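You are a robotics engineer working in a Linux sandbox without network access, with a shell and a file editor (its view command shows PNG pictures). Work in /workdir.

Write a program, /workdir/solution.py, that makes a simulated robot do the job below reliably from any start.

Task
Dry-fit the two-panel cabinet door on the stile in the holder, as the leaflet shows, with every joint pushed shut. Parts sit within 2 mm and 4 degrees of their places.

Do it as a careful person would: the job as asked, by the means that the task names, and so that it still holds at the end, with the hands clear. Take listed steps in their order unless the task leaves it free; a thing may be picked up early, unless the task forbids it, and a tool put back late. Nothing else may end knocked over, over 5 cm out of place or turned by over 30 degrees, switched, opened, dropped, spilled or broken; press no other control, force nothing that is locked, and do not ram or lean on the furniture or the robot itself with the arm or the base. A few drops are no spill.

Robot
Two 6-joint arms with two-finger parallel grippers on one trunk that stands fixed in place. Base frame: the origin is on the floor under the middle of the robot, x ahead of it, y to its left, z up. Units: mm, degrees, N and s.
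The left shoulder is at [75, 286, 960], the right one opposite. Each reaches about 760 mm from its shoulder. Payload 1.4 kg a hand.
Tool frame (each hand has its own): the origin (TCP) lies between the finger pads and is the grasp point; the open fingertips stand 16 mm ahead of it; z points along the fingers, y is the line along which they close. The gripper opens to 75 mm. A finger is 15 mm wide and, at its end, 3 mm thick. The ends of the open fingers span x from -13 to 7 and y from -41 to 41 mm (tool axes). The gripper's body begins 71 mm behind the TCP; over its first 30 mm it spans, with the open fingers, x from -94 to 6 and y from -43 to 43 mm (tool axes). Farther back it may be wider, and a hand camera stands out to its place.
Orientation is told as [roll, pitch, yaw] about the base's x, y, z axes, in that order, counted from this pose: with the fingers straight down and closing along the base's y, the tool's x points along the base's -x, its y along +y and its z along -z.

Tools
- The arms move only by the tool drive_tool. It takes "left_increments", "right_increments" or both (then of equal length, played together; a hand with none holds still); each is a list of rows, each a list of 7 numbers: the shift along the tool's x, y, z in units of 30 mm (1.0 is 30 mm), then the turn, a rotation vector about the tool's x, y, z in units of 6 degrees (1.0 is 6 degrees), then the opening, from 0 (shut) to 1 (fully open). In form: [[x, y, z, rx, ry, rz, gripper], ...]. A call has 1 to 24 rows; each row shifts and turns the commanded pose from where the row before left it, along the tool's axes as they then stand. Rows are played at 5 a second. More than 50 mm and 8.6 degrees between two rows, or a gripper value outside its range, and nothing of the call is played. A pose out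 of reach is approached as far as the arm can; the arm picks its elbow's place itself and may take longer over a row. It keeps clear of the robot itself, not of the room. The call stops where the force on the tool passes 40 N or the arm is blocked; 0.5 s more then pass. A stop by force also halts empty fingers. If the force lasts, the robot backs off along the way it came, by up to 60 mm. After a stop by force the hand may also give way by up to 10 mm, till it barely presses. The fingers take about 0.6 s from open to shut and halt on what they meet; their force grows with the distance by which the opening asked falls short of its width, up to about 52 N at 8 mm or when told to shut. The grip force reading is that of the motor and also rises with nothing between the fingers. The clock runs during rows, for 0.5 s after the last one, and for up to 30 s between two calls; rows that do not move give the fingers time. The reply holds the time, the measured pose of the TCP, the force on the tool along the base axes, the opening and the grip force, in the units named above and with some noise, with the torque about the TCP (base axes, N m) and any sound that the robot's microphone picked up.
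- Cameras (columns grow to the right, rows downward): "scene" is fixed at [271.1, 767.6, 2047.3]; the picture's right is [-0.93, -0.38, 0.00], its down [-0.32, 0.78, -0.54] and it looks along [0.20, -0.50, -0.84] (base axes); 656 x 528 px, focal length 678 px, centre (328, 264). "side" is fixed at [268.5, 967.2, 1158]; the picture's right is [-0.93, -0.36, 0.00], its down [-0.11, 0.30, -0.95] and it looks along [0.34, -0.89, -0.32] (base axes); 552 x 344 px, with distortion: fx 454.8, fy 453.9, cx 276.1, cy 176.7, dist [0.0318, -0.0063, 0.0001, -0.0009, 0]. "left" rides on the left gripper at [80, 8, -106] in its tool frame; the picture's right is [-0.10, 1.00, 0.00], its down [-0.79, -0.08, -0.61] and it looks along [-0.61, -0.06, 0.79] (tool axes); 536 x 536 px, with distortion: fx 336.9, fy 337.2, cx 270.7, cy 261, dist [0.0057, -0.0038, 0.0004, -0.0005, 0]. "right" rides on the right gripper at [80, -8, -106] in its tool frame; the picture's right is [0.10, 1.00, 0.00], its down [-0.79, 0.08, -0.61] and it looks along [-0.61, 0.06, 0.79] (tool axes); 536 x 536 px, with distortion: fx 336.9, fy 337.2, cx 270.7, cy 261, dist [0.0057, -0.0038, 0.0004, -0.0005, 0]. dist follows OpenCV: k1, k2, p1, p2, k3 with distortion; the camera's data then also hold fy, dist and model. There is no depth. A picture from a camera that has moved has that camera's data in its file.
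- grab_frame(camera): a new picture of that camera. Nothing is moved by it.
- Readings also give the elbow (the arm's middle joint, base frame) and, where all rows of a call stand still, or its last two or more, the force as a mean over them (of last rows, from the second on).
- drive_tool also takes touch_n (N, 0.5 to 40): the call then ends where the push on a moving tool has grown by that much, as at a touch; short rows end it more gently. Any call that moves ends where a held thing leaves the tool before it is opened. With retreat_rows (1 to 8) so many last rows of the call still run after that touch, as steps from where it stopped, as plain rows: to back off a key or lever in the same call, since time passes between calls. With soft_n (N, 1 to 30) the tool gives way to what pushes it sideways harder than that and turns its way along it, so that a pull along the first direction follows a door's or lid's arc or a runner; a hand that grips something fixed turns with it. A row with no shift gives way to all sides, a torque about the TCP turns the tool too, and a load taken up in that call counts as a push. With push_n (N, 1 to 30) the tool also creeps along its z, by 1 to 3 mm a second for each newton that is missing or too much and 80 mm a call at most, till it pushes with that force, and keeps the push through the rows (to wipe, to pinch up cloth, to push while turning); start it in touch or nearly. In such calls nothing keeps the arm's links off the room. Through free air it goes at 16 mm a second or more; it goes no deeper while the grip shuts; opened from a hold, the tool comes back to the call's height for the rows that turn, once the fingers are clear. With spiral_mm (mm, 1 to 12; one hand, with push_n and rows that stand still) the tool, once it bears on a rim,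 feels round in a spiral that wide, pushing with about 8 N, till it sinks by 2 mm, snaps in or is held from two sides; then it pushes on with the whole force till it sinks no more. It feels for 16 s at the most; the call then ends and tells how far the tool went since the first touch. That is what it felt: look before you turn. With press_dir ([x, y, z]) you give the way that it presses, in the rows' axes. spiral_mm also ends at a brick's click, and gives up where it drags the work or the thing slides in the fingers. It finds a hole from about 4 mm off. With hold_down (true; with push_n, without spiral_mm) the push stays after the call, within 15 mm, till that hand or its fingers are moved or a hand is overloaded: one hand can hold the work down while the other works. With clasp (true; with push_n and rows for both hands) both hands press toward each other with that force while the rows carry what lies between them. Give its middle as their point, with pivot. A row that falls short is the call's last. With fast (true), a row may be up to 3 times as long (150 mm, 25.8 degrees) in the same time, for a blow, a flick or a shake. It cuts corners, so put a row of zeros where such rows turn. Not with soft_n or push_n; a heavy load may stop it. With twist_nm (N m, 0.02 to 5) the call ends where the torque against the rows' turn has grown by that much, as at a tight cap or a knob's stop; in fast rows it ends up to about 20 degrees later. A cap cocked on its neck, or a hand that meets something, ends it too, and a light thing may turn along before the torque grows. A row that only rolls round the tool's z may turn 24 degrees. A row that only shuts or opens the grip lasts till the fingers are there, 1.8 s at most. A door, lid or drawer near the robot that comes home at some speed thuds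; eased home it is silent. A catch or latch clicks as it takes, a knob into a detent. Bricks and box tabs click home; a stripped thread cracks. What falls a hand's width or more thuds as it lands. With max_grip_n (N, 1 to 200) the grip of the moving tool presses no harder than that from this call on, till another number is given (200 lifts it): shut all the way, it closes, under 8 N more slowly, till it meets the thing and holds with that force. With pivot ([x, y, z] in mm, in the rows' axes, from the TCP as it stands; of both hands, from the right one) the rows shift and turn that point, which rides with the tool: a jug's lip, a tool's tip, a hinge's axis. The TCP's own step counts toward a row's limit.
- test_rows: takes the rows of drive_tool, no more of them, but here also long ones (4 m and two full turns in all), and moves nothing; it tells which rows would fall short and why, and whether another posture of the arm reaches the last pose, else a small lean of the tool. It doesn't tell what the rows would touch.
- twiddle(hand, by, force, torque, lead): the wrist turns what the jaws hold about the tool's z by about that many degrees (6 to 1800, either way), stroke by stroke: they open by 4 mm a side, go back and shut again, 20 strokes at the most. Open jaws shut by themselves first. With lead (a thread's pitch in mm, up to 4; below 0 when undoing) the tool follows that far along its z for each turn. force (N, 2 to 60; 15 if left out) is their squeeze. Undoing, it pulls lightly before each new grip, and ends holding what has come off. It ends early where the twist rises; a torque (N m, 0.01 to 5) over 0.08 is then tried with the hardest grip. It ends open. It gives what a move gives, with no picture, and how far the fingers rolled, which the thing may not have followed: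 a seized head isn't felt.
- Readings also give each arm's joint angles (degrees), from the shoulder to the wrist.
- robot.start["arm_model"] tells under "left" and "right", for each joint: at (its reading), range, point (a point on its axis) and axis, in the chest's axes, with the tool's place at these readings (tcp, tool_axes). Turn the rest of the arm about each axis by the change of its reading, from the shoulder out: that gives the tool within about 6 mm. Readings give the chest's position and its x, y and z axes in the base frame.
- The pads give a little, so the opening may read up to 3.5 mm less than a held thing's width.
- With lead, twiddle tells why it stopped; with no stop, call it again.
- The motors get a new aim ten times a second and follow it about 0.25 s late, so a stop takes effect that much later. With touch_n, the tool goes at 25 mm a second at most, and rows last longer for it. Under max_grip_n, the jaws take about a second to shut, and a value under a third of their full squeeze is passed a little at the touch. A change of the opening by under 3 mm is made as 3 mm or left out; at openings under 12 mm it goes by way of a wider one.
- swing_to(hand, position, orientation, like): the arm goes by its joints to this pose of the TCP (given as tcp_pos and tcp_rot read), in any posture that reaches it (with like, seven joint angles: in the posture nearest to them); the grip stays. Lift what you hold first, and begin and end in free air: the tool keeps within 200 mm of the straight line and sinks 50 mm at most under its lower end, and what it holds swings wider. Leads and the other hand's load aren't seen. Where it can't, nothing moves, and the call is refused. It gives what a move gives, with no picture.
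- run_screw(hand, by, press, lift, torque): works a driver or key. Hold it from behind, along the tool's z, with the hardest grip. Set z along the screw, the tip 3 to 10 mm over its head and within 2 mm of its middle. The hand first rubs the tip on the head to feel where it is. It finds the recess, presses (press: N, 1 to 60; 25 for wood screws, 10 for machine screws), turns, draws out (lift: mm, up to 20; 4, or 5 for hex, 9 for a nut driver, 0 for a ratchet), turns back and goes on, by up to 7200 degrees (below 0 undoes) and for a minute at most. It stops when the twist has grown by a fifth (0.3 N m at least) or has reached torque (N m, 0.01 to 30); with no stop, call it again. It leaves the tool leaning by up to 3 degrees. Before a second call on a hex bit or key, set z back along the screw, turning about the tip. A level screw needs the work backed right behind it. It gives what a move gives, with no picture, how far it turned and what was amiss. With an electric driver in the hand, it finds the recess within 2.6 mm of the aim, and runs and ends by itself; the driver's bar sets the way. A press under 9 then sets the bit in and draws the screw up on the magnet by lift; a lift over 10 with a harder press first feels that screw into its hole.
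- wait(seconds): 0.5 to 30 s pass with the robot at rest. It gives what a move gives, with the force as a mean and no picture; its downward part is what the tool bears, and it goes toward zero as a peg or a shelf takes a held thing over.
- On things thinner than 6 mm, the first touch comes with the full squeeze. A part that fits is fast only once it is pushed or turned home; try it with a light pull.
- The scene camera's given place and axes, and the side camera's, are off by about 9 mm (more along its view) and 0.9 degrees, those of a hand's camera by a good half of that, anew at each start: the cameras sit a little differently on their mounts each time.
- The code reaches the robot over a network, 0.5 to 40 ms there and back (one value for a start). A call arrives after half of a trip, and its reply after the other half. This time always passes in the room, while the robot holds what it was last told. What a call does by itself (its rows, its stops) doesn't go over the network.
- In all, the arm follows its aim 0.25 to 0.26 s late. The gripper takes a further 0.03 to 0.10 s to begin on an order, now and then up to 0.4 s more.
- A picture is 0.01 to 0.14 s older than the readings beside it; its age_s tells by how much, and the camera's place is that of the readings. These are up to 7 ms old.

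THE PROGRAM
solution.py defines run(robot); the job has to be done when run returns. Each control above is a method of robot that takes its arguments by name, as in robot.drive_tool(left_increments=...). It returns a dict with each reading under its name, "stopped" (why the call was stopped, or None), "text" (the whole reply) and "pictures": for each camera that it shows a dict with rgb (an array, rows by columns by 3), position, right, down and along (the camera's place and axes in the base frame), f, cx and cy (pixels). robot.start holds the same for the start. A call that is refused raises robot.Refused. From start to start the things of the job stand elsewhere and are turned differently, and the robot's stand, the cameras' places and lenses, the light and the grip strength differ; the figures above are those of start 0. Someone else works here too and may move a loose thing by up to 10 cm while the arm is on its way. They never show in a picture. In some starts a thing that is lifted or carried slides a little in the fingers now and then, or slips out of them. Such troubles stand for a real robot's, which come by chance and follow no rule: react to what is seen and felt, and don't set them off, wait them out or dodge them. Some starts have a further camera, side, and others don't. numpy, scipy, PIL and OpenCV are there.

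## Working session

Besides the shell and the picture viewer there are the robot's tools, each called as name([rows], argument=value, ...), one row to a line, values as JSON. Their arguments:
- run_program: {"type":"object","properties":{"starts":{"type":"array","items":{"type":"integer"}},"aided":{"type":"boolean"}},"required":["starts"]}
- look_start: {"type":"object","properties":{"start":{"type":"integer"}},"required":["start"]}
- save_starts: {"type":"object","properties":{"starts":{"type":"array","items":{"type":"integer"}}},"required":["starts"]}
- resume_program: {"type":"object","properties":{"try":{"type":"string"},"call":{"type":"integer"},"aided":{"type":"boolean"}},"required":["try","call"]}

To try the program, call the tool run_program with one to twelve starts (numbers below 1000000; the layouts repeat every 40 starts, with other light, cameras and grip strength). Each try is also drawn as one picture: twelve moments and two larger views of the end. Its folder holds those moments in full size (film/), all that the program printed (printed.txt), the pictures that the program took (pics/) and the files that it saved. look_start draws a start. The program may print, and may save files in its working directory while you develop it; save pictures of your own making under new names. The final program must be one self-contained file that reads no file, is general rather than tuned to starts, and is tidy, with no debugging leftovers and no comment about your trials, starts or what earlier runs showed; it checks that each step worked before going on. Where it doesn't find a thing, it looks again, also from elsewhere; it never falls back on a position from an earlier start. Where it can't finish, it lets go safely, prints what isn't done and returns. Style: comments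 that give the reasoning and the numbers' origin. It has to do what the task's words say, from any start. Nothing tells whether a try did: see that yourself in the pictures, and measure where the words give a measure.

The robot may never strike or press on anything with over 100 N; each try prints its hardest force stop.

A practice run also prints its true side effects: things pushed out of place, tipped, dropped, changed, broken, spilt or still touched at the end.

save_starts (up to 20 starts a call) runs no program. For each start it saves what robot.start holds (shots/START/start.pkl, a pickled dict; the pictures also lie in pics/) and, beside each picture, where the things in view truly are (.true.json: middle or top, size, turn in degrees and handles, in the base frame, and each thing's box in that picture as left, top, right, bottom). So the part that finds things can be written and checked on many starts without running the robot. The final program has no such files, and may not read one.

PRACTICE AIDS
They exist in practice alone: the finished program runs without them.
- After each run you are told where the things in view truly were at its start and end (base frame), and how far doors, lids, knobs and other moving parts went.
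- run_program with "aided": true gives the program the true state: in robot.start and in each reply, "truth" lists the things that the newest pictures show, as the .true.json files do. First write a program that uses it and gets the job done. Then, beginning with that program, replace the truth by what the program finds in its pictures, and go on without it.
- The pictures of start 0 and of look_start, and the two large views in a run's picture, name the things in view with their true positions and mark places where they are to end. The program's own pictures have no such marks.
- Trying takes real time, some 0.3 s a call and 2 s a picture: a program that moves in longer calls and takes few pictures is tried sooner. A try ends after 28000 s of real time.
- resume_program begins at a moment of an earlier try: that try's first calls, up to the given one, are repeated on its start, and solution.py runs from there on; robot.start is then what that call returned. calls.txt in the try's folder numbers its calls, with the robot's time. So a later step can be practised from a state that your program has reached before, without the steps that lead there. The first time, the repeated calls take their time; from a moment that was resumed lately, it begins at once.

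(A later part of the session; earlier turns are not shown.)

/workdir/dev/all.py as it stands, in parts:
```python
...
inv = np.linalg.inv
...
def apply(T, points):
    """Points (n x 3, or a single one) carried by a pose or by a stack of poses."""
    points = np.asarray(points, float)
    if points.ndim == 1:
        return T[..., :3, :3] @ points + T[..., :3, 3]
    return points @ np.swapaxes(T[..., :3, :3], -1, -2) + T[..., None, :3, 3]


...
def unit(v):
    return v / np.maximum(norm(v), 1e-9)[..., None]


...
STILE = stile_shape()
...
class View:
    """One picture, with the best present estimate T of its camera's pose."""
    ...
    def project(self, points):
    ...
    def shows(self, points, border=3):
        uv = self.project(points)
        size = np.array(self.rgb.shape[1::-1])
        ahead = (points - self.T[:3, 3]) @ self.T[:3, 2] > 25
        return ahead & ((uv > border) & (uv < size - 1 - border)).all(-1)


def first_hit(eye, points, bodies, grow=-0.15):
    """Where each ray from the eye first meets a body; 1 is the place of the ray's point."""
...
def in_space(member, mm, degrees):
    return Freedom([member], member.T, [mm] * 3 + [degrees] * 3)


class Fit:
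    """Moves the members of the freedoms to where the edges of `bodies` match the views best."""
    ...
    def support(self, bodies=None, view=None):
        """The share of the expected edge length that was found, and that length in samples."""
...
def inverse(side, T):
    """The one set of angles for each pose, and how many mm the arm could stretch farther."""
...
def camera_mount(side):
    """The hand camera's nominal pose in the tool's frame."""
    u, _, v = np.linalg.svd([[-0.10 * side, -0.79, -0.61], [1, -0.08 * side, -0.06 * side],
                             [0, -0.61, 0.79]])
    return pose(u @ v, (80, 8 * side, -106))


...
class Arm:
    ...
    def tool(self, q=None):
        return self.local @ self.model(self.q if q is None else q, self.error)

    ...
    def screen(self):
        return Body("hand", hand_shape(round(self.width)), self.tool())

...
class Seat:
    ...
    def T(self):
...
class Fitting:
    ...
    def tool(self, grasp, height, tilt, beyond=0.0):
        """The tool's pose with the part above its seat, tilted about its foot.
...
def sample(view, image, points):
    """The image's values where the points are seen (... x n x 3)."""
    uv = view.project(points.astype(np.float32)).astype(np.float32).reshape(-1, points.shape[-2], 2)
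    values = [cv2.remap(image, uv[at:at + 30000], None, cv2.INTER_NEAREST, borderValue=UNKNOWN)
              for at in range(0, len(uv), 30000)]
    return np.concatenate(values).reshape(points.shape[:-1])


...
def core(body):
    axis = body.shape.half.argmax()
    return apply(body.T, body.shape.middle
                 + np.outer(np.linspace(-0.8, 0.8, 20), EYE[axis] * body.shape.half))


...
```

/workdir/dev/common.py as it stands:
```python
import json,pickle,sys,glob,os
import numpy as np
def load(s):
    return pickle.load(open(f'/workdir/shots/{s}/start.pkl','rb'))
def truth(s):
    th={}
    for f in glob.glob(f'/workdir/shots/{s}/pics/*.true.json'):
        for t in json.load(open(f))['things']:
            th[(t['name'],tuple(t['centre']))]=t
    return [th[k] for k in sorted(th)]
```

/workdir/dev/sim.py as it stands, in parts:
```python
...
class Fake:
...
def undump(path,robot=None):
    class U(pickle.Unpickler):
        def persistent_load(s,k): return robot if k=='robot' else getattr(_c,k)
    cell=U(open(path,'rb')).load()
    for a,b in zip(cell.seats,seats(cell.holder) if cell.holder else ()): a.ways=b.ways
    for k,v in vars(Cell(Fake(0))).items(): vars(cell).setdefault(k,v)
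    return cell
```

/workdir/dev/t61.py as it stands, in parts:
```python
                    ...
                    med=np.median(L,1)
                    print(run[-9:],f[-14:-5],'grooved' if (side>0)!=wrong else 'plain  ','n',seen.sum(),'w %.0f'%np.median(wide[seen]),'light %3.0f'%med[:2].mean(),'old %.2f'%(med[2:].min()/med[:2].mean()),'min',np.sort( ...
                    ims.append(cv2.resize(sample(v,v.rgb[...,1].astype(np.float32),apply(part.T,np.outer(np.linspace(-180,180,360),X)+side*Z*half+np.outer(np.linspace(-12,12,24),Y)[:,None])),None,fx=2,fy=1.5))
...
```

```bash
cd /workdir; cat src/i_skills.py
```

```text
# ---------------------------------------------------------------------------
# Taking a part, and passing it from hand to hand
# ---------------------------------------------------------------------------

PINCHING = 6                            # a grip (N) that lifts a part but lets it follow its guides
TIPS = np.array([0, 0, 14.0])           # the point of the shut fingers that pushes things along


def clamp(arm, part, width):
    """Shuts the jaws and, if they close on the part, notes how it must now lie between them."""
    before = part.T
    arm.jaws(0)
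    if not -4.5 < arm.width - width < 2.5:
        raise Setback(f"the jaws did not close on the {part.name}")
    arm.other.held, part.carrier, part.examined, part.jammed = None, None, False, 0
    arm.held, arm.grasp, arm.gripped, arm.failures = part, squared(inv(before) @ arm.tool()), width, 0


def glance(cell, arm):
    """The hand's own camera mostly tells well enough how a part lies in its jaws."""
    fit = cell.look([arm], [cell.in_jaws(arm)], 20)
    arm.held.examined = fit.support([arm.held])[0] > GOOD


def check_grip(cell, arm):
    """The other hand looks at a held part from the side, as it may have slid far in the jaws."""
    part, results = arm.held, []
    with contextlib.suppress(NoWay):
        gap = cell.gaps(arm, arm.q)
        arm.move(shift(-25 * (8 < gap < 40), 0, 40 * (gap < 40)) @ arm.tool())
    with contextlib.suppress(NoWay):
        cell.watch(arm.other, apply(part.T, part.shape.vertices), across=arm.tool()[:3, ::2].T,
                   ranges=(260, 340, 420))
    views, grasp = [cell.view(hand) for hand in cell.arms], arm.grasp
    for x, z, angle in zip(*grid(*[(0, -30, 30)] * 3)):
        arm.grasp = tipped(grasp, grasp[:3, 1], angle) @ shift(x, 0, z)
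        if (np.abs(apply(arm.grasp, PINCH)) < part.shape.half + 10).all():
            fit = Fit(views, [part], cell.bodies, [cell.in_jaws(arm, 12, 12)]
                      + [in_space(view, 1.5, 0.4) for view in views], 45)
            wrong = part.kind.lopsided and groove_contrast(cell, views, part) < -0.06
            results.append((fit.evidence([part]), inv(part.T @ TWIST if wrong else part.T) @ arm.tool()))
            good = fit.support()[0] > GOOD + 0.1
            fit.place(0 * fit.x)
            if good:
                break
    arm.grasp = max(results, key=lambda result: result[0], default=(0, grasp))[1]
    say('check grip', np.array([e for e, _ in results]), log6(inv(grasp) @ arm.grasp))
    part.examined = cell.look(cell.arms, [cell.in_jaws(arm)], 12, views).found
    if not part.examined:
        arm.grasp = grasp
        arm.carry()


def close_in(cell, arm, goal, approach, freedoms, least=0.38):
    """Brings the fingers to a goal in two stages, each after a look; trays show only faintly."""
    for stop, mm, reach in ((approach - 21, 8, 30), (0, 2, 10)):
        cell.locate([arm], freedoms(mm), reach, least)
        off = log6(inv(goal()) @ arm.tool())[:3]
        if norm(off[:2]) > 3:
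            arm.move(goal() @ shift(z=off[2]))
        arm.settle(goal() @ shift(z=-stop))


def reach_for(cell, arm, part, grasp, approach):
    """Brings the open jaws round a loose part."""
    def goal():
        return approach.pose(arm, part.T, grasp)

    cell.park(arm.other)
    arm.jaws(approach.opening(grasp.width))
    cell.travel(arm, goal() @ shift(z=-grasp.approach))
    cell.group(part)[0].examined = False        # until the close look has borne it out
    close_in(cell, arm, goal, grasp.approach, lambda mm: cell.loose(part, mm))
    cell.group(part)[0].examined = True


def take(cell, plan, part):
    arm, grasp = plan.arm, plan.grasp
    reach_for(cell, arm, part, grasp, plan.approach)
    lift = shift(z=max(part.kind.lift, part.jammed))
    lifted = lift @ plan.approach.pose(arm, part.T, grasp)
    if part.jammed and part.shape is PANEL:     # gripped hard, it would bind and lift the rails
        arm.jaws(0, PINCHING)
        arm.move(lifted, speed=5)
        part.T = lift @ part.T
    clamp(arm, part, grasp.width)
    say('clamped', arm.width, log6(inv(grasp.T) @ arm.grasp))
    arm.move(lifted)
    glance(cell, arm)
    say('lifted', part.examined, part.T[:3, 3], part.T[:3, 0], part.T[:3, 2], [t for t in true(cell, part.name) if norm(t[0] - part.T[:3, 3]) < 60])


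def hand_over(cell, plan, part):
    giver, taker, taken = plan.arm, plan.arm.other, plan.taken
    if ball_gap(giver.balls(giver.solve(plan.meeting @ giver.grasp)[0]), ARM_RADII,
                taker.balls(), ARM_RADII) < 60:
        cell.park(taker)
    cell.travel(giver, plan.meeting @ giver.grasp)
    taker.jaws(min(taken.width + 16, OPEN))
    cell.travel(taker, part.T @ taken.T @ shift(z=-taken.approach))
    close_in(cell, taker, lambda: part.T @ taken.T, taken.approach,
             lambda mm: [in_space(part, mm, mm / 2)], 0.56)
    clamp(taker, part, taken.width)
    draw_back(giver, part)
    glance(cell, taker)


def put_down(cell, arm):
    """Lays the held part on a free spot of the bench, as flat as the grasp allows."""
    part, count = arm.held, 3000
    R = (rz(cell.rng.uniform(0, 360, count)) @ rx(15 * cell.rng.integers(24, size=count))
         @ ry(90 * cell.rng.integers(4, size=count)))
    places = cell.holder.T[:3, 3] + cell.rng.uniform((-190, -500, 0), (100, 500, 0), (count, 3))
    places[:, 2] = TABLE + np.abs(R[:, 2]) @ part.shape.half
    T = pose(R, places)
    q, leeway = arm.solve(np.array([T, shift(z=30) @ T]) @ arm.grasp)
    i = np.flatnonzero(leeway.min(0) > 5)
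    room = body_gap(apply(T[i], part.kind.balls), part.kind.radii, cell.obstacles(part), bench=False)
    gap = body_gap(arm.balls(q[0, i], arm.width + 14), ARM_RADII, cell.obstacles(part))
    cost = places[i, 2] / 5 - room / 20 + cramp(np.minimum(gap, room - 8), leeway.min(0)[i])
    if not np.isfinite(cost).any():
        raise Setback(f"there is no room to put the {part.name} down")
    goal = T[i[cost.argmin()]] @ arm.grasp
    cell.park(arm.other)
    cell.travel(arm, shift(z=30) @ goal)
    arm.move(shift(z=-2) @ goal, speed=4)
    arm.held, part.examined = None, False
    arm.relax()
    draw_back(arm, part)


def draw_back(arm, part):
    arm.jaws(arm.width + 15)
    arm.retreat(arm.tool() @ shift(z=-part.kind.way_out(arm.grasp) - 3))


def rakes(cell, part):
    """Ways to hook a finger behind a stile's nearer end and to draw that toward the shoulder.

    Each has a cost, the arm, its opening and its poses, and the stile's new place: pushed at its
    end, it turns about a point 75 mm beyond its middle. With the jaws open, the hand gets farther.
    """
    middle, outline = part.T[:3, 3], apply(part.T, STILE.vertices) - part.T[:3, 3]
    # The holder stays put, the stand can be pushed back, and the door's own parts may be nudged.
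    others = [body for body in cell.bodies if body.shape in (BLOCK, LEAFLET)]
    heading, dip, roll, depth, clear = grid(range(-40, 41, 10), (34, 40, 46, 54, 63, 75),
                                            range(-120, 121, 30), (8, 13), (3, 6, 9, 13))
    for (opening, end, length), arm in itertools.product(((0, 160, 65), (40, 171, 45), (50, 171, 45)), cell.arms):
        sight, along = middle - (60, 300 * arm.side, 0), unit(part.T[:3, 0] * (1, 1, 0))
        along, away = (way * np.sign(way @ sight) for way in (along, np.cross(Z, along)))
        edge = middle - end * along + away * (outline @ away).max() + Z * outline[:, 2].max()
        turned = about(middle + 75 * along, rz(np.linspace(0, length / 5, 4) * np.cross(along, away)[2])) @ part.T
        room = body_gap(apply(turned, part.kind.balls), part.kind.radii, others, bench=False)
        R = rz(np.arctan2(away[1], away[0]) / DEG + heading) @ ry(dip - 90) @ DOWN @ rz(roll)
        slope = np.arctan2(-R[:, 2, 2], R[:, :, 2] @ away)      # of the fingers, across the stile
        behind = depth / np.tan(slope) + clear / np.sin(slope)
        T = (pose(R, edge + np.outer(behind, away) - np.outer(depth, Z) - R @ TIPS)
             @ shift(y=-opening / 2 * np.sign(R[:, :, 1] @ (away + Z))))
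        path = pose(EYE, np.outer(np.linspace(0, -length, 5), away))[:, None] @ T
        cost = (strain(arm, np.array([T @ shift(z=-45), T @ shift(z=-20), T]), opening, cell.obstacles())
                + strain(arm, path[::2], opening, cell.obstacles(part)) + behind / 40 - depth / 12)
        if np.isfinite(cost).any() and room.min() >= min(room[0] - 2, 5):
            yield cost.min() + opening / 40, arm, opening, path[:, cost.argmin()], turned[-1]


def rake(cell, part):
    """A stile that no hand gets in line with is drawn nearer, and turned to point at the robot."""
    if not (options := list(itertools.islice(rakes(cell, part), 2))):
        raise NoWay("no hand gets behind the stile")
    _, arm, opening, path, place = min(options, key=lambda option: option[0])
    say('rake %.1f' % _, arm.name, opening, log6(part.T), log6(path[0]), true(cell, 'stile'))
    hands, way = inv(part.T) @ path, unit((path[-1] - path[0])[:3, 3])
    cell.park(arm.other)
    cell.shut(arm)
    arm.jaws(opening)
    cell.travel(arm, path[0] @ shift(z=-45))
    part.examined = False
    close_in(cell, arm, lambda: part.T @ hands[0], 45, lambda mm: cell.loose(part, mm))
    say('hooked', (arm.tool() - part.T @ hands[0])[:3, 3], arm.force, true(cell, 'stile'))
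    for stand in [body for body in cell.bodies if body.shape is STAND]:
        cell.displaced.setdefault(stand, stand.T)
    arm.through(list(arm.solve(part.T @ hands)[0]), 6, point=TIPS, force=0.7 * (way - Z))
    say('raked', (arm.tool() - part.T @ hands[-1])[:3, 3], arm.force)
    arm.retreat(shift(*6 * (Z - way)) @ arm.tool() @ shift(z=-45))
    part.T = place
    cell.park(arm)
    cell.lose(part)                     # it may also have tipped over


# ---------------------------------------------------------------------------
# Sliding the stand round where no hand gets in line with its panels, and back again
# ---------------------------------------------------------------------------

GRIP_RADIUS = 75.0      # of the stand's friction on the bench: 50 if spread evenly, 90 at the corners
IN_PLACE = 0.85         # of the 50 mm and 30 degrees that the stand may end out of place
# Grips on a panel's upright edges, deep enough to hold when they come at a slant.
HANDLES = np.array([flip @ T for flip in HALF_TURNS[:2] for T, _, _ in
                    grips(1, [(42, 0, z) for z in (0, 30, 58)], fan(-X, 1, (-6, -20, -35)), 3)])


class Stroke:
    """A push with the shut fingertips along `way` at a spot on the stand's side, in the stand's frame.

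    The stand turns about a fixed pivot through the poses `path`, and the hand turns with it.
    """

    def __init__(self, spot, way, length):
        self.spot, self.way, self.length, lever = spot, way, length, np.cross(spot, way)[2]
        pivot, angle = np.cross(Z, way) * GRIP_RADIUS ** 2 / lever, length * lever / (GRIP_RADIUS ** 2 + lever ** 2)
        self.path = about(pivot, rz(np.linspace(0, angle / DEG, 5)))

    def short_of(self, hand):
        return shift(*-22 * self.way) @ hand

    def choose_hand(self, cell, stand):
        """The cost of this push, with the arm and the hand's pose that are best for it."""
        group = cell.group(stand)
        others, places = cell.obstacles(*group), stand.T @ self.path
        heading, dip, roll = grid(np.arctan2(self.way[1], self.way[0]) / DEG + np.arange(-45, 46, 15),
                                  (25, 35, 45, 60, 75), range(-90, 91, 45))
        R = rz(heading) @ ry(dip - 90) @ DOWN @ rz(roll)
        hands = pose(R, self.spot - R @ TIPS)
        start = stand.T @ self.short_of(hands)
        pushing = np.array([*(places[::2, None] @ hands), places[-1] @ hands @ shift(z=-40)])
        costs = [strain(arm, np.array([start @ shift(z=-40), start]), 0, others + group)
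                 + strain(arm, pushing, 0, others) for arm in cell.arms]
        arm, hand = np.unravel_index(np.argmin(costs), np.shape(costs))
        return np.min(costs) if slides_freely(places, others) else np.inf, cell.arms[arm], hands[hand]

    def play(self, cell, stand, arm, hand):
        cell.park(arm.other)
        cell.shut(arm)
        cell.travel(arm, stand.T @ self.short_of(hand) @ shift(z=-40))
        stand.examined = False
        close_in(cell, arm, lambda: stand.T @ self.short_of(hand), 40, lambda mm: cell.loose(stand, mm))
        places = stand.T @ self.path
        # It takes about 1 N to slide the empty stand.
        arm.through(list(arm.solve(places @ hand)[0]), 6, point=TIPS, force=places[2, :3, :3] @ self.way)
        slide_to(cell, stand, places[-1])
        say('stroke', self.length, log6(stand.T), log6(inv(stand.T @ hand) @ arm.tool()))
        arm.retreat(shift(*-8 * stand.T[:3, :3] @ self.way) @ arm.tool() @ shift(z=-35))


STROKES = [Stroke(STAND.half * (side * EYE[axis] + end * EYE[1 - axis]) + 4 * Z, rz(slant) @ EYE[axis] * -side,
                  length) for axis, side, end, slant, length in itertools.product(
                      (0, 1), (-1, 1), (-0.8, -0.5, -0.2, 0.2, 0.5, 0.8), (-15, 0, 15), (15, 25, 38, 52, 70))]


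def displacement(home, T):
    way = log6(inv(home) @ T)
    return np.maximum(norm(way[..., :2]) / 50, np.abs((way[..., 5] + 90) % 180 - 90) / 30)


def stand_room(places, others):
    rim = np.column_stack(grid(np.linspace(-65, 65, 6), np.linspace(-40, 40, 4), [0]))
    return body_gap(apply(places, rim), np.full(len(rim), 12), others, bench=False)


def slides_freely(places, others):
    room = stand_room(places, others)
    return room.min() >= min(room[0], 6)


def slide_to(cell, stand, T):
    """Notes that the stand has slid to about T; it has to be looked at again."""
    level = pose(rz(np.arctan2(T[1, 0], T[0, 0]) / DEG), (*T[:2, 3], stand.T[2, 3]))
    motion, stand.examined = level @ inv(stand.T), False
    for body in cell.group(stand):
        body.T = motion @ body.T


def plan_drag(cell, stand, home):
    """An arm, a panel and a handle on it, the slant at which that is reached, and the stand's new place."""
    group = cell.group(stand)
    others, slants = cell.obstacles(*group), np.arange(-60, 61, 7.5)
    x, y, angle = cell.rng.normal((-18, 0, 0), (26, 20, 30), (1500, 3)).T
    places = shift(x, y) @ home @ pose(rz(angle))
    places = places[stand_room(places, others) > 8]
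    handles = np.array([inv(stand.T) @ upward(panel.T) @ HANDLES for panel in group[1:]])
    held = {arm: strain(arm, places[None, :, None, None] @ handles, 26, others) for arm in cell.arms}
    # A place is good if all panels are easy to take there, and it is near the old one, or else one
    # push away from the robot brings the stand back.
    pushed = displacement(home, places[:, None] @ np.array([stroke.path[-1] for stroke in STROKES]))
    pushed[places[:, 0, :3] @ np.array([stroke.way for stroke in STROKES]).T < 0.6] = np.inf
    out = displacement(home, places)
    worth = np.minimum(*held.values()).min(2).sum(1) + np.where(
        out < IN_PLACE - 0.05, 0.2 * out, 0.3 + 0.1 * out + np.maximum(pushed.min(1) - 0.5, 0))
    options = []
    for arm in cell.arms:
        first = tipped(stand.T @ handles, Z, slants[:, None, None, None])
        costs = (strain(arm, np.array([first, first @ shift(z=-42)]), 48, cell.obstacles())
                 + (slants[:, None, None] / 90) ** 2 + HANDLES[:, 2, 3] / 600)      # high up, it tips
        for s, p, h in np.argwhere(np.isfinite(costs)):
            way = log6(inv(first[s, p, h]) @ places @ handles[p, h])
            total = costs[s, p, h] + worth + held[arm][:, p, h] / 2 + norm(way * (1, 1, 1, 2, 2, 2)) / 800
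            options += [(total[n], arm, p, h, slants[s], first[s, p, h], way[n]) for n in cheapest(total, 6)]
    for cost, arm, p, h, slant, first, way in sorted(options, key=lambda option: option[0])[:300]:
        path = first @ exp6(np.linspace(0, way, 5))
        swept = np.vstack([tipped(stand.T @ handles[p, h], Z, np.linspace(0, slant, 4)[:, None]), path])
        if slides_freely(swept @ inv(handles[p, h]), others) and np.isfinite(strain(arm, path[:, None], 6, others)):
            say('drag %.2f' % cost, arm.name, p, log6(HANDLES[h]), slant, log6(inv(home) @ path[-1] @ inv(handles[p, h])))
            return arm, group[1 + p], HANDLES[h], slant, path[-1] @ inv(handles[p, h])
    raise NoWay("the stand cannot be slid round")


def bring_round(cell, stand):
    """Pinches a panel's edge at a slant, which turns the stand into line, and drags it by that."""
    arm, panel, handle, slant, place = plan_drag(cell, stand, cell.displaced.setdefault(stand, stand.T))

    def goal():
        return tipped(upward(panel.T) @ handle, Z, slant)

    cell.park(arm.other)
    arm.jaws(48)
    cell.travel(arm, goal() @ shift(z=-42))
    stand.examined = False
    close_in(cell, arm, goal, 42, lambda mm: cell.loose(panel, mm))
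    grip = inv(stand.T) @ upward(panel.T) @ handle
    for opening in (30, 22, 14, 0):
        arm.jaws(opening)
        say('pinch', arm.width, arm.force)
    if abs(arm.width - 5) > 3:
        raise Setback("the jaws did not close on the panel")
    try:
        way = (place @ grip - arm.tool())[:3, 3] * (1, 1, 0)
        arm.move(place @ grip, speed=6, force=way / max(norm(way), 15) * 2)     # 2 N slide it
        arm.relax()
    finally:
        slide_to(cell, stand, arm.tool() @ inv(grip))
    say('dragged', log6(inv(place) @ stand.T), arm.force)
    arm.jaws(26)
    arm.retreat(arm.tool() @ shift(z=-42))


def push_toward(cell, stand, home):
    """Plays the stroke that leaves the stand nearest to its place."""
    best, choice = np.inf, None
    for stroke in STROKES:
        left = displacement(home, stand.T @ stroke.path[-1]) + stroke.length / 300
        if left < min(best, displacement(home, stand.T)):
            cost, arm, hand = stroke.choose_hand(cell, stand)
            if left + cost / 2 < best:
                best, choice = left + cost / 2, (stroke, arm, hand)
    if not choice:
        raise NoWay("no hand reaches where the stand has to be pushed")
    stroke, arm, hand = choice
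    say('poke', '%.2f' % best, arm.name, stroke.length, stroke.way, stroke.spot, log6(hand))
    stroke.play(cell, stand, arm, hand)


def put_back(cell):
    for stand, home in cell.displaced.items():
        for _ in range(5):
            survey(cell)
            if stand not in cell.bodies:
                raise Setback("the stand is not found")
            say('put back', '%.2f' % displacement(home, stand.T), log6(inv(home) @ stand.T))
            if displacement(home, stand.T) < IN_PLACE + 0.04 * cell.setbacks:
                break
            push_toward(cell, stand, home)
        else:
            raise Setback("the stand does not go back to its place")
```

```bash
cd /workdir/dev; ls ../runs/053_start1004/ | grep -v "^L" | head -30; cat > t62.py <<'E'
from sim import *
import core,glob,json,sys,re
core.say=lambda *a: None
def pic(p):
    d=json.load(open(p+'.json')); d['rgb']=cv2.imread(p+'.png')[:,:,::-1].copy(); return d
rows=[]
for run in sorted(glob.glob('/workdir/runs/053_*')):
    sts=sorted(glob.glob(run+'/state*.pkl')); calls=open(run+'/calls.txt').readlines()
    g=[sum('grab_frame' in l for l in calls[:int(s[-8:-4])+1]) for s in sts]
    cell=undump(sts[1],Fake(0)); part=cell.door[0]
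    for f in sorted(glob.glob(run+'/pics/*json'))[g[1]+4:g[3]+4:2]:
        name=f.split('_')[-1][:-5]
        if name not in('left','right'): continue
        arm=getattr(cell,name); v=View(pic(f[:-5]))
        q,_=inverse(arm.side,v.T@inv(camera_mount(arm.side))); arm.local=np.eye(4); arm.q=q; arm.width=30
        v.T=arm.tool(q)@arm.mount; v.screens=[arm.screen()]
        half=STILE.half
        strips=apply(part.T,np.outer(np.linspace(-.85,.85,40),X*half)+Z*half+np.outer((-6.8,6.8,-2,0,2),Y)[:,None])
        if v.shows(strips[3]).mean()<.3: continue
        fit=Fit([v],cell.fixed,cell.bodies,[in_space(v,4,1)],25); sh,ln=fit.support()
        if sh>.75 and ln>100:
            a,b=v.project(strips[:2]); wide=np.abs((unit(np.gradient(a,axis=0))*(b-a)[:,::-1])@(1,-1))
            seen=wide>7
            for s in strips[:2]: seen&=v.shows(s)&(first_hit(v.T[:3,3],s,cell.bodies)>1)&(first_hit(v.T[:3,3],s,v.screens,2)>1)
            if seen.sum()>10:
                L=np.median(sample(v,v.channels[...,0],strips[:,seen]),1)
                eye=apply(inv(part.T),v.T[:3,3])-Z*half
                rows.append((np.degrees(np.arctan2(abs(eye[1]),eye[2])),np.median(wide[seen]),L[2:].min()/L[:2].mean(),run[-4:]))
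for lo in range(0,90,10):
    r=[x for x in rows if lo<=x[0]<lo+10]
    print(lo,len(r),' '.join('%.2f/%d'%(x[2],x[1]) for x in sorted(r,key=lambda x:-x[2])[:14]), 'med', np.median([x[2] for x in r]) if r else '')
E
time python3 t62.py; grep -h "groove stile" ../runs/053_*/trace.txt | wc -l
```

```text
calls.txt
film
film.png
lag.txt
pics
printed.txt
scene.pkl
solution.py
state0059.pkl
state0118.pkl
state0174.pkl
state0228.pkl
state0290.pkl
state0332.pkl
state0397.pkl
state0451.pkl
state0552.pkl
state0637.pkl
state0743.pkl
state0812.pkl
state0863.pkl
state0925.pkl
trace.txt
0 18 0.71/14 0.69/30 0.53/28 0.51/14 0.47/18 0.46/18 0.41/29 0.36/23 0.36/26 0.34/24 0.32/22 0.31/22 0.31/22 0.31/22 med 0.35007352
10 5 1.01/13 0.70/14 0.59/12 0.50/12 0.38/14 med 0.594455
20 0  med 
30 0  med 
40 9 0.43/22 0.43/22 0.41/22 0.41/22 0.40/22 0.39/22 0.39/22 0.39/22 0.38/22 med 0.40155938
50 6 0.51/8 0.50/15 0.45/16 0.45/16 0.43/17 0.41/17 med 0.44896248
60 3 0.47/14 0.43/12 0.43/14 med 0.43279365
70 9 0.51/7 0.49/8 0.48/8 0.47/12 0.44/9 0.43/7 0.42/8 0.39/7 0.38/10 med 0.4390806
80 0  med 
73
real	0m24.950s
user	0m33.049s
sys	0m0.564s
```

```bash
cd /workdir/dev; sed -i "s/'w %.0f'%np.median(wide\[seen\]),/'w %.0f'%np.median(wide[seen]),'ang %.0f'%np.degrees(np.arctan2(abs(eye[1]),abs(eye[2]))),/" t61.py; python3 t61.py | grep grooved | awk '{print $7,$9,$13}' | sort -k2,2n | tr '\n' ';'; cd ..; cat src/e_arm.py | sed -n 95,301p
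```

```text
13 31 0.41;13 31 0.53;13 31 0.58;12 32 0.57;13 32 0.49;13 32 0.50;13 32 0.53;13 32 0.54;13 32 0.54;13 32 0.57;13 32 0.58;13 32 0.58;13 32 0.58;13 32 0.59;13 32 0.62;13 32 0.63;13 32 0.66;19 32 0.57;13 33 0.54;13 33 0.64;13 33 0.65;19 34 0.51;19 39 0.52;9 39 0.69;16 43 0.62;7 43 0.71;8 54 0.86;8 55 0.92;8 57 0.97;7 58 0.99;                np.concatenate([ARM_RADII, kind.radii]))

    def screen(self):
        return Body("hand", hand_shape(round(self.width)), self.tool())

    def link_screens(self):
        frames = [exp6(self.error[6:12]) @ frame for frame in links(self.side, self.q + self.error[:6])]
        return [Body("link", shape, frames[number]) for number, shape in LINK_SCREENS]

    def camera_doubt(self):
        """The spread of the camera's pose, in its own frame."""
        camera = self.model(self.q, self.error) @ self.mount
        moved = self.model(self.q, self.error + 0.01 * self.doubt.T) @ self.mount
        spread = log6(inv(camera) @ moved).T / 0.01
        return np.linalg.cholesky(spread @ spread.T + np.diag(WOBBLE ** 2))

    def learn(self, camera, covariance):
        """Refits the model to all sightings of the camera's true pose, this one included."""
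        weight = np.linalg.inv(np.linalg.cholesky(covariance + np.diag(WOBBLE ** 2)))
        self.sightings = self.sightings[:8] + self.sightings[8:][-50:] + [(self.q, camera, weight)]
        q, seen, weights = map(np.array, zip(*self.sightings))

        def misses(error):
            off = log6(inv(self.model(q, error[..., None, :]) @ self.mount) @ seen)
            return (weights @ off[..., None])[..., 0]

        for _ in range(3):
            miss = misses(self.error)
            J = ((misses(self.error + np.diag(0.01 * DOUBT)) - miss) / 0.01).reshape(18, -1).T
            trust = np.repeat(1 / (1 + (miss ** 2).sum(1) / 30), 6)[:, None]
            H = J.T @ (trust * J) + np.eye(18)
            step = np.linalg.solve(H, (trust * J).T @ miss.ravel() + self.error / DOUBT)
            self.error = self.error - DOUBT * step
        self.doubt = DOUBT[:, None] * np.linalg.cholesky(np.linalg.inv(H))

    def fix(self, camera):
        self.local = camera @ inv(self.model(self.q, self.error) @ self.mount)

    # -- moving

    def play(self, aims, **options):
        """Sends the joints' aims as rows. After a stop the robot aims at where it stands."""
        aims = np.vstack([self.aim, aims])
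        poses = forward(self.side, aims)
        steps = log6(inv(poses[:-1]) @ poses[1:])
        pieces = np.maximum(norm(steps[:, :3]) / 48, norm(steps[:, 3:]) / 8.2).astype(int) + 1
        aims = np.vstack([np.linspace(a, b, n + 1)[1:] for a, b, n in zip(aims, aims[1:], pieces)])
        poses = forward(self.side, np.vstack([self.aim, aims[:24]]))
        steps = log6(inv(poses[:-1]) @ poses[1:]) / (30, 30, 30, 6, 6, 6)
        rows = np.column_stack([steps, np.full(len(steps), self.opening / OPEN)])
        try:
            reply = self.robot.drive_tool(**{f"{self.name}_increments": rows.tolist()}, **options)
        except self.robot.Refused as refusal:
            raise Setback(f"the {self.name} arm refused to move: {refusal}") from None
        self.aim = aims[:24][-1]
        self.read(reply)
        self.other.read(reply)
        if reply["stopped"]:
            self.aim, self.adrift = self.q, False
            raise Setback(f"the {self.name} arm was stopped: {reply['stopped']}")
        if short := re.search(r"out of reach\D*row (\d+)", reply["text"]):     # the call ended there
            self.aim, self.adrift = aims[int(short[1]) - 1], True
            if norm(self.aim - aims[-1]) > 3:
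                raise Setback(f"the {self.name} arm fell short")
        elif len(aims) > 24:
            self.play(aims[24:], **options)

    def anchor(self):
        """Rows only tell steps, so the robot is told in full the pose that it is to aim at."""
        aim = np.clip(self.aim_for(self.q), LOWEST, HIGHEST)
        T = forward(self.side, aim)
        with warnings.catch_warnings():
            warnings.simplefilter("ignore")
            angles = Rotation.from_matrix(T[:3, :3] @ DOWN).as_euler("xyz", degrees=True)
        with contextlib.suppress(self.robot.Refused):
            reply = self.robot.swing_to(hand=self.name, position=T[:3, 3].tolist(),
                                        orientation=angles.tolist())
            self.aim, self.adrift = aim, False
            self.read(reply)

    def glide(self, aims, speed=30.0, rest=1):
        """Through the given aims at up to `speed` mm a row, starting and ending gently."""
        aims = np.vstack([self.aim, np.clip(aims, LOWEST, HIGHEST)])
        fine = np.vstack([np.linspace(a, b, 8, endpoint=False) for a, b in zip(aims, aims[1:])]
                         + [aims[-1]])
        poses = forward(self.side, fine)
        steps = log6(inv(poses[:-1]) @ poses[1:])
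        length = np.maximum(norm(steps[:, :3]), 5 * norm(steps[:, 3:])) / speed
        way = np.concatenate([[0], np.cumsum(length + 1e-9)])
        count = int(np.ceil(way[-1] + min(2.0, way[-1])))
        pace = np.minimum(np.minimum(np.arange(count), np.arange(count)[::-1]) + 1, 3)
        marks = np.cumsum(pace) / pace.sum() * way[-1]
        rows = np.column_stack([np.interp(marks, way, column) for column in fine.T])
        self.play(np.vstack([rows] + [rows[-1]] * rest))

    def lead(self, q, force, point=PINCH):
        """How far the aims must be ahead of the joints to exert a force at a point of the tool."""
        q = q + self.error[:6]
        return torques(self.side, q, apply(forward(self.side, q), point), force) / STIFFNESS

    def lags(self, q, travel):
        """What each cause adds to the joints' lag, when they have just travelled to q."""
        frames = np.array(links(self.side, q))[BURDENS[:, 0]]
        points = apply(frames, BURDENS[:, None, 1:])[:, 0]
        sags = torques(self.side, q, points, Z) * (np.arange(6) <= BURDENS[:, :1]) / STIFFNESS
        return np.hstack([sags.T, np.diag(np.tanh(travel / 0.15)), np.eye(6)])

    def aim_for(self, q, travel=np.zeros(6)):
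        """The aims at which the joints come to rest at q, in free air."""
        load = self.lead(q, Z * self.held.kind.weight, inv(self.grasp)[:3, 3]) if self.held else 0
        return q + self.lags(q, travel) @ self.causes + load

    def learn_lag(self, q, travel):
        """A Kalman step on what the joints have fallen short of q; wild misses count little."""
        H, miss = self.lags(q, travel), q - self.q
        P = self.cause_doubt + np.diag([0] * 13 + [0.03 ** 2] * 6)
        # The robot's own solution for the joints is a millimetre or so off, more than that when
        # it is put in degrees of a stretched arm.
        slack = inverse(self.side, pose(EYE, 1.5 * EYE) @ forward(self.side, q))[0] - q
        S = H @ P @ H.T + np.diag((0.7 * FRICTION) ** 2) + slack.T @ slack
        gain = P @ H.T @ np.linalg.inv(S) / (1 + miss @ np.linalg.solve(S, miss) / 40)
        self.causes, self.cause_doubt = self.causes + gain @ miss, P - gain @ H @ P

    def give(self, q):
        """How many mm the aim has to go down for each newton of a push, in a stack of postures."""
        ahead = self.tool(q[..., None, :] + np.eye(6))[..., 2, 3] - self.tool(q)[..., None, 2, 3]
        return (ahead ** 2 / DEG / 1000 / STIFFNESS).sum(-1)

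    def through(self, path, speed=30.0, free=False, force=0 * Z, point=PINCH):
        """Takes the joints through a path of readings, bearing with a force on what they meet.

        If the path ends in `free` air, it teaches how the joints lag.
        """
        if free and self.adrift:
            self.anchor()
        travels = np.diff([self.q, *path], axis=0)
        self.glide([self.aim_for(q, travel) + self.lead(q, force, point)
                    for q, travel in zip(path, travels)], speed)
        if free and (self.adrift or norm((self.tool(path[-1]) - self.tool())[:3, 3]) > 14):
            say('ADRIFT', self.name, log6(inv(self.tool(path[-1])) @ self.tool()))
            self.anchor()
            self.glide([self.aim_for(path[-1])])
        elif free:
            log_lag(self, path[-1], travels[-1])
            self.learn_lag(path[-1], travels[-1])

    def straight(self, T, all_the_way=True):
        """The readings along a straight line from here to T, or as far as the arm reaches."""
        start = self.tool()
        way = log6(inv(start) @ T)
        count = int(max(norm(way[:3]) / 12, norm(way[3:]) / 4)) + 1
        path, leeway = self.solve(start @ exp6(np.linspace(0, way, count + 1)[1:]))
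        reached = np.logical_and.accumulate(leeway > -3)
        if not reached[-1 if all_the_way else 0]:
            raise NoWay(f"the {self.name} arm does not reach")
        return list(path[reached])

    def move(self, T, speed=12.0, **options):
        self.through(self.straight(T), speed, **options)

    def retreat(self, T):
        self.through(self.straight(T, False), 12)

    def settle(self, T, within=1.2, tries=4, points=(PINCH,), free=True):
        """Moves to T and nudges until some points of the tool are there: the joints stick and slip."""
        self.move(T, 12 if free else 3, free=free)
        goal, _ = self.solve(T)  # dev
        for attempt in range(tries):
            miss = norm((apply(self.tool(), points) - apply(T, points)) * (1, 1, 0.5)).max()
            if miss < within:
                break
            if miss > 6: say('FAR', attempt, self.name, log6(inv(T) @ self.tool()), goal - self.q, self.force)
            if miss > 8 and attempt > 1:
                raise Setback(f"something holds the {self.name} arm back")
            nudge = exp6(0.8 * log6(inv(self.tool()) @ T))
            before = self.q  # dev
            self.glide([inverse(self.side, forward(self.side, self.aim) @ nudge)[0]])
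            log_lag(self, goal, self.q - before, 'nudge')

    def shove(self, travel, force, point=PINCH, aside=0 * Z, sway=1.0):
        """Pushes down through a point of the tool, on something that may give by `travel`.

        The push swings round the vertical, as the joints' friction would else cant the part;
        `sway` scales that swing across the door.
        """
        q, _ = self.solve(shift(z=-np.linspace(0, travel, 24)) @ self.tool())
        give = self.give(q[-1])
        force = min(force, LONGEST_LEAD / give)
        ramp = int(force * give / 40) + 1
        down = np.interp(range(24), (-1, ramp, 22 - ramp, 22), (0, force, force, 2))
        swing = np.interp(range(24), (ramp - 1, 20 - ramp, 22 - ramp), (0, 1, 0))[:, None]
        circle = rz(65 * np.arange(24))[..., 0] * (sway, 1, 0)
        forces = swing * (min(force / 3, 2 + force / 12) * circle + aside) - np.outer(down, Z)
        with contextlib.suppress(Setback):
            self.play(np.clip(q + self.aim_for(q[-1]) - q[-1] + self.lead(q[-1], forces, point),
                              LOWEST, HIGHEST))
        self.adrift |= force * give > 100       # the robot does not follow aims so far ahead exactly
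        self.relax(-Z, point)

    def relax(self, force=0 * Z, point=PINCH):
        self.glide([self.aim_for(self.q) + self.lead(self.q, force, point)])

    def jaws(self, opening, squeeze=200):
        self.opening, options = float(np.clip(opening, 0, OPEN)), {}
        if squeeze != self.squeeze:
            self.squeeze = options["max_grip_n"] = squeeze
        self.play([self.aim] * 3, **options)
```

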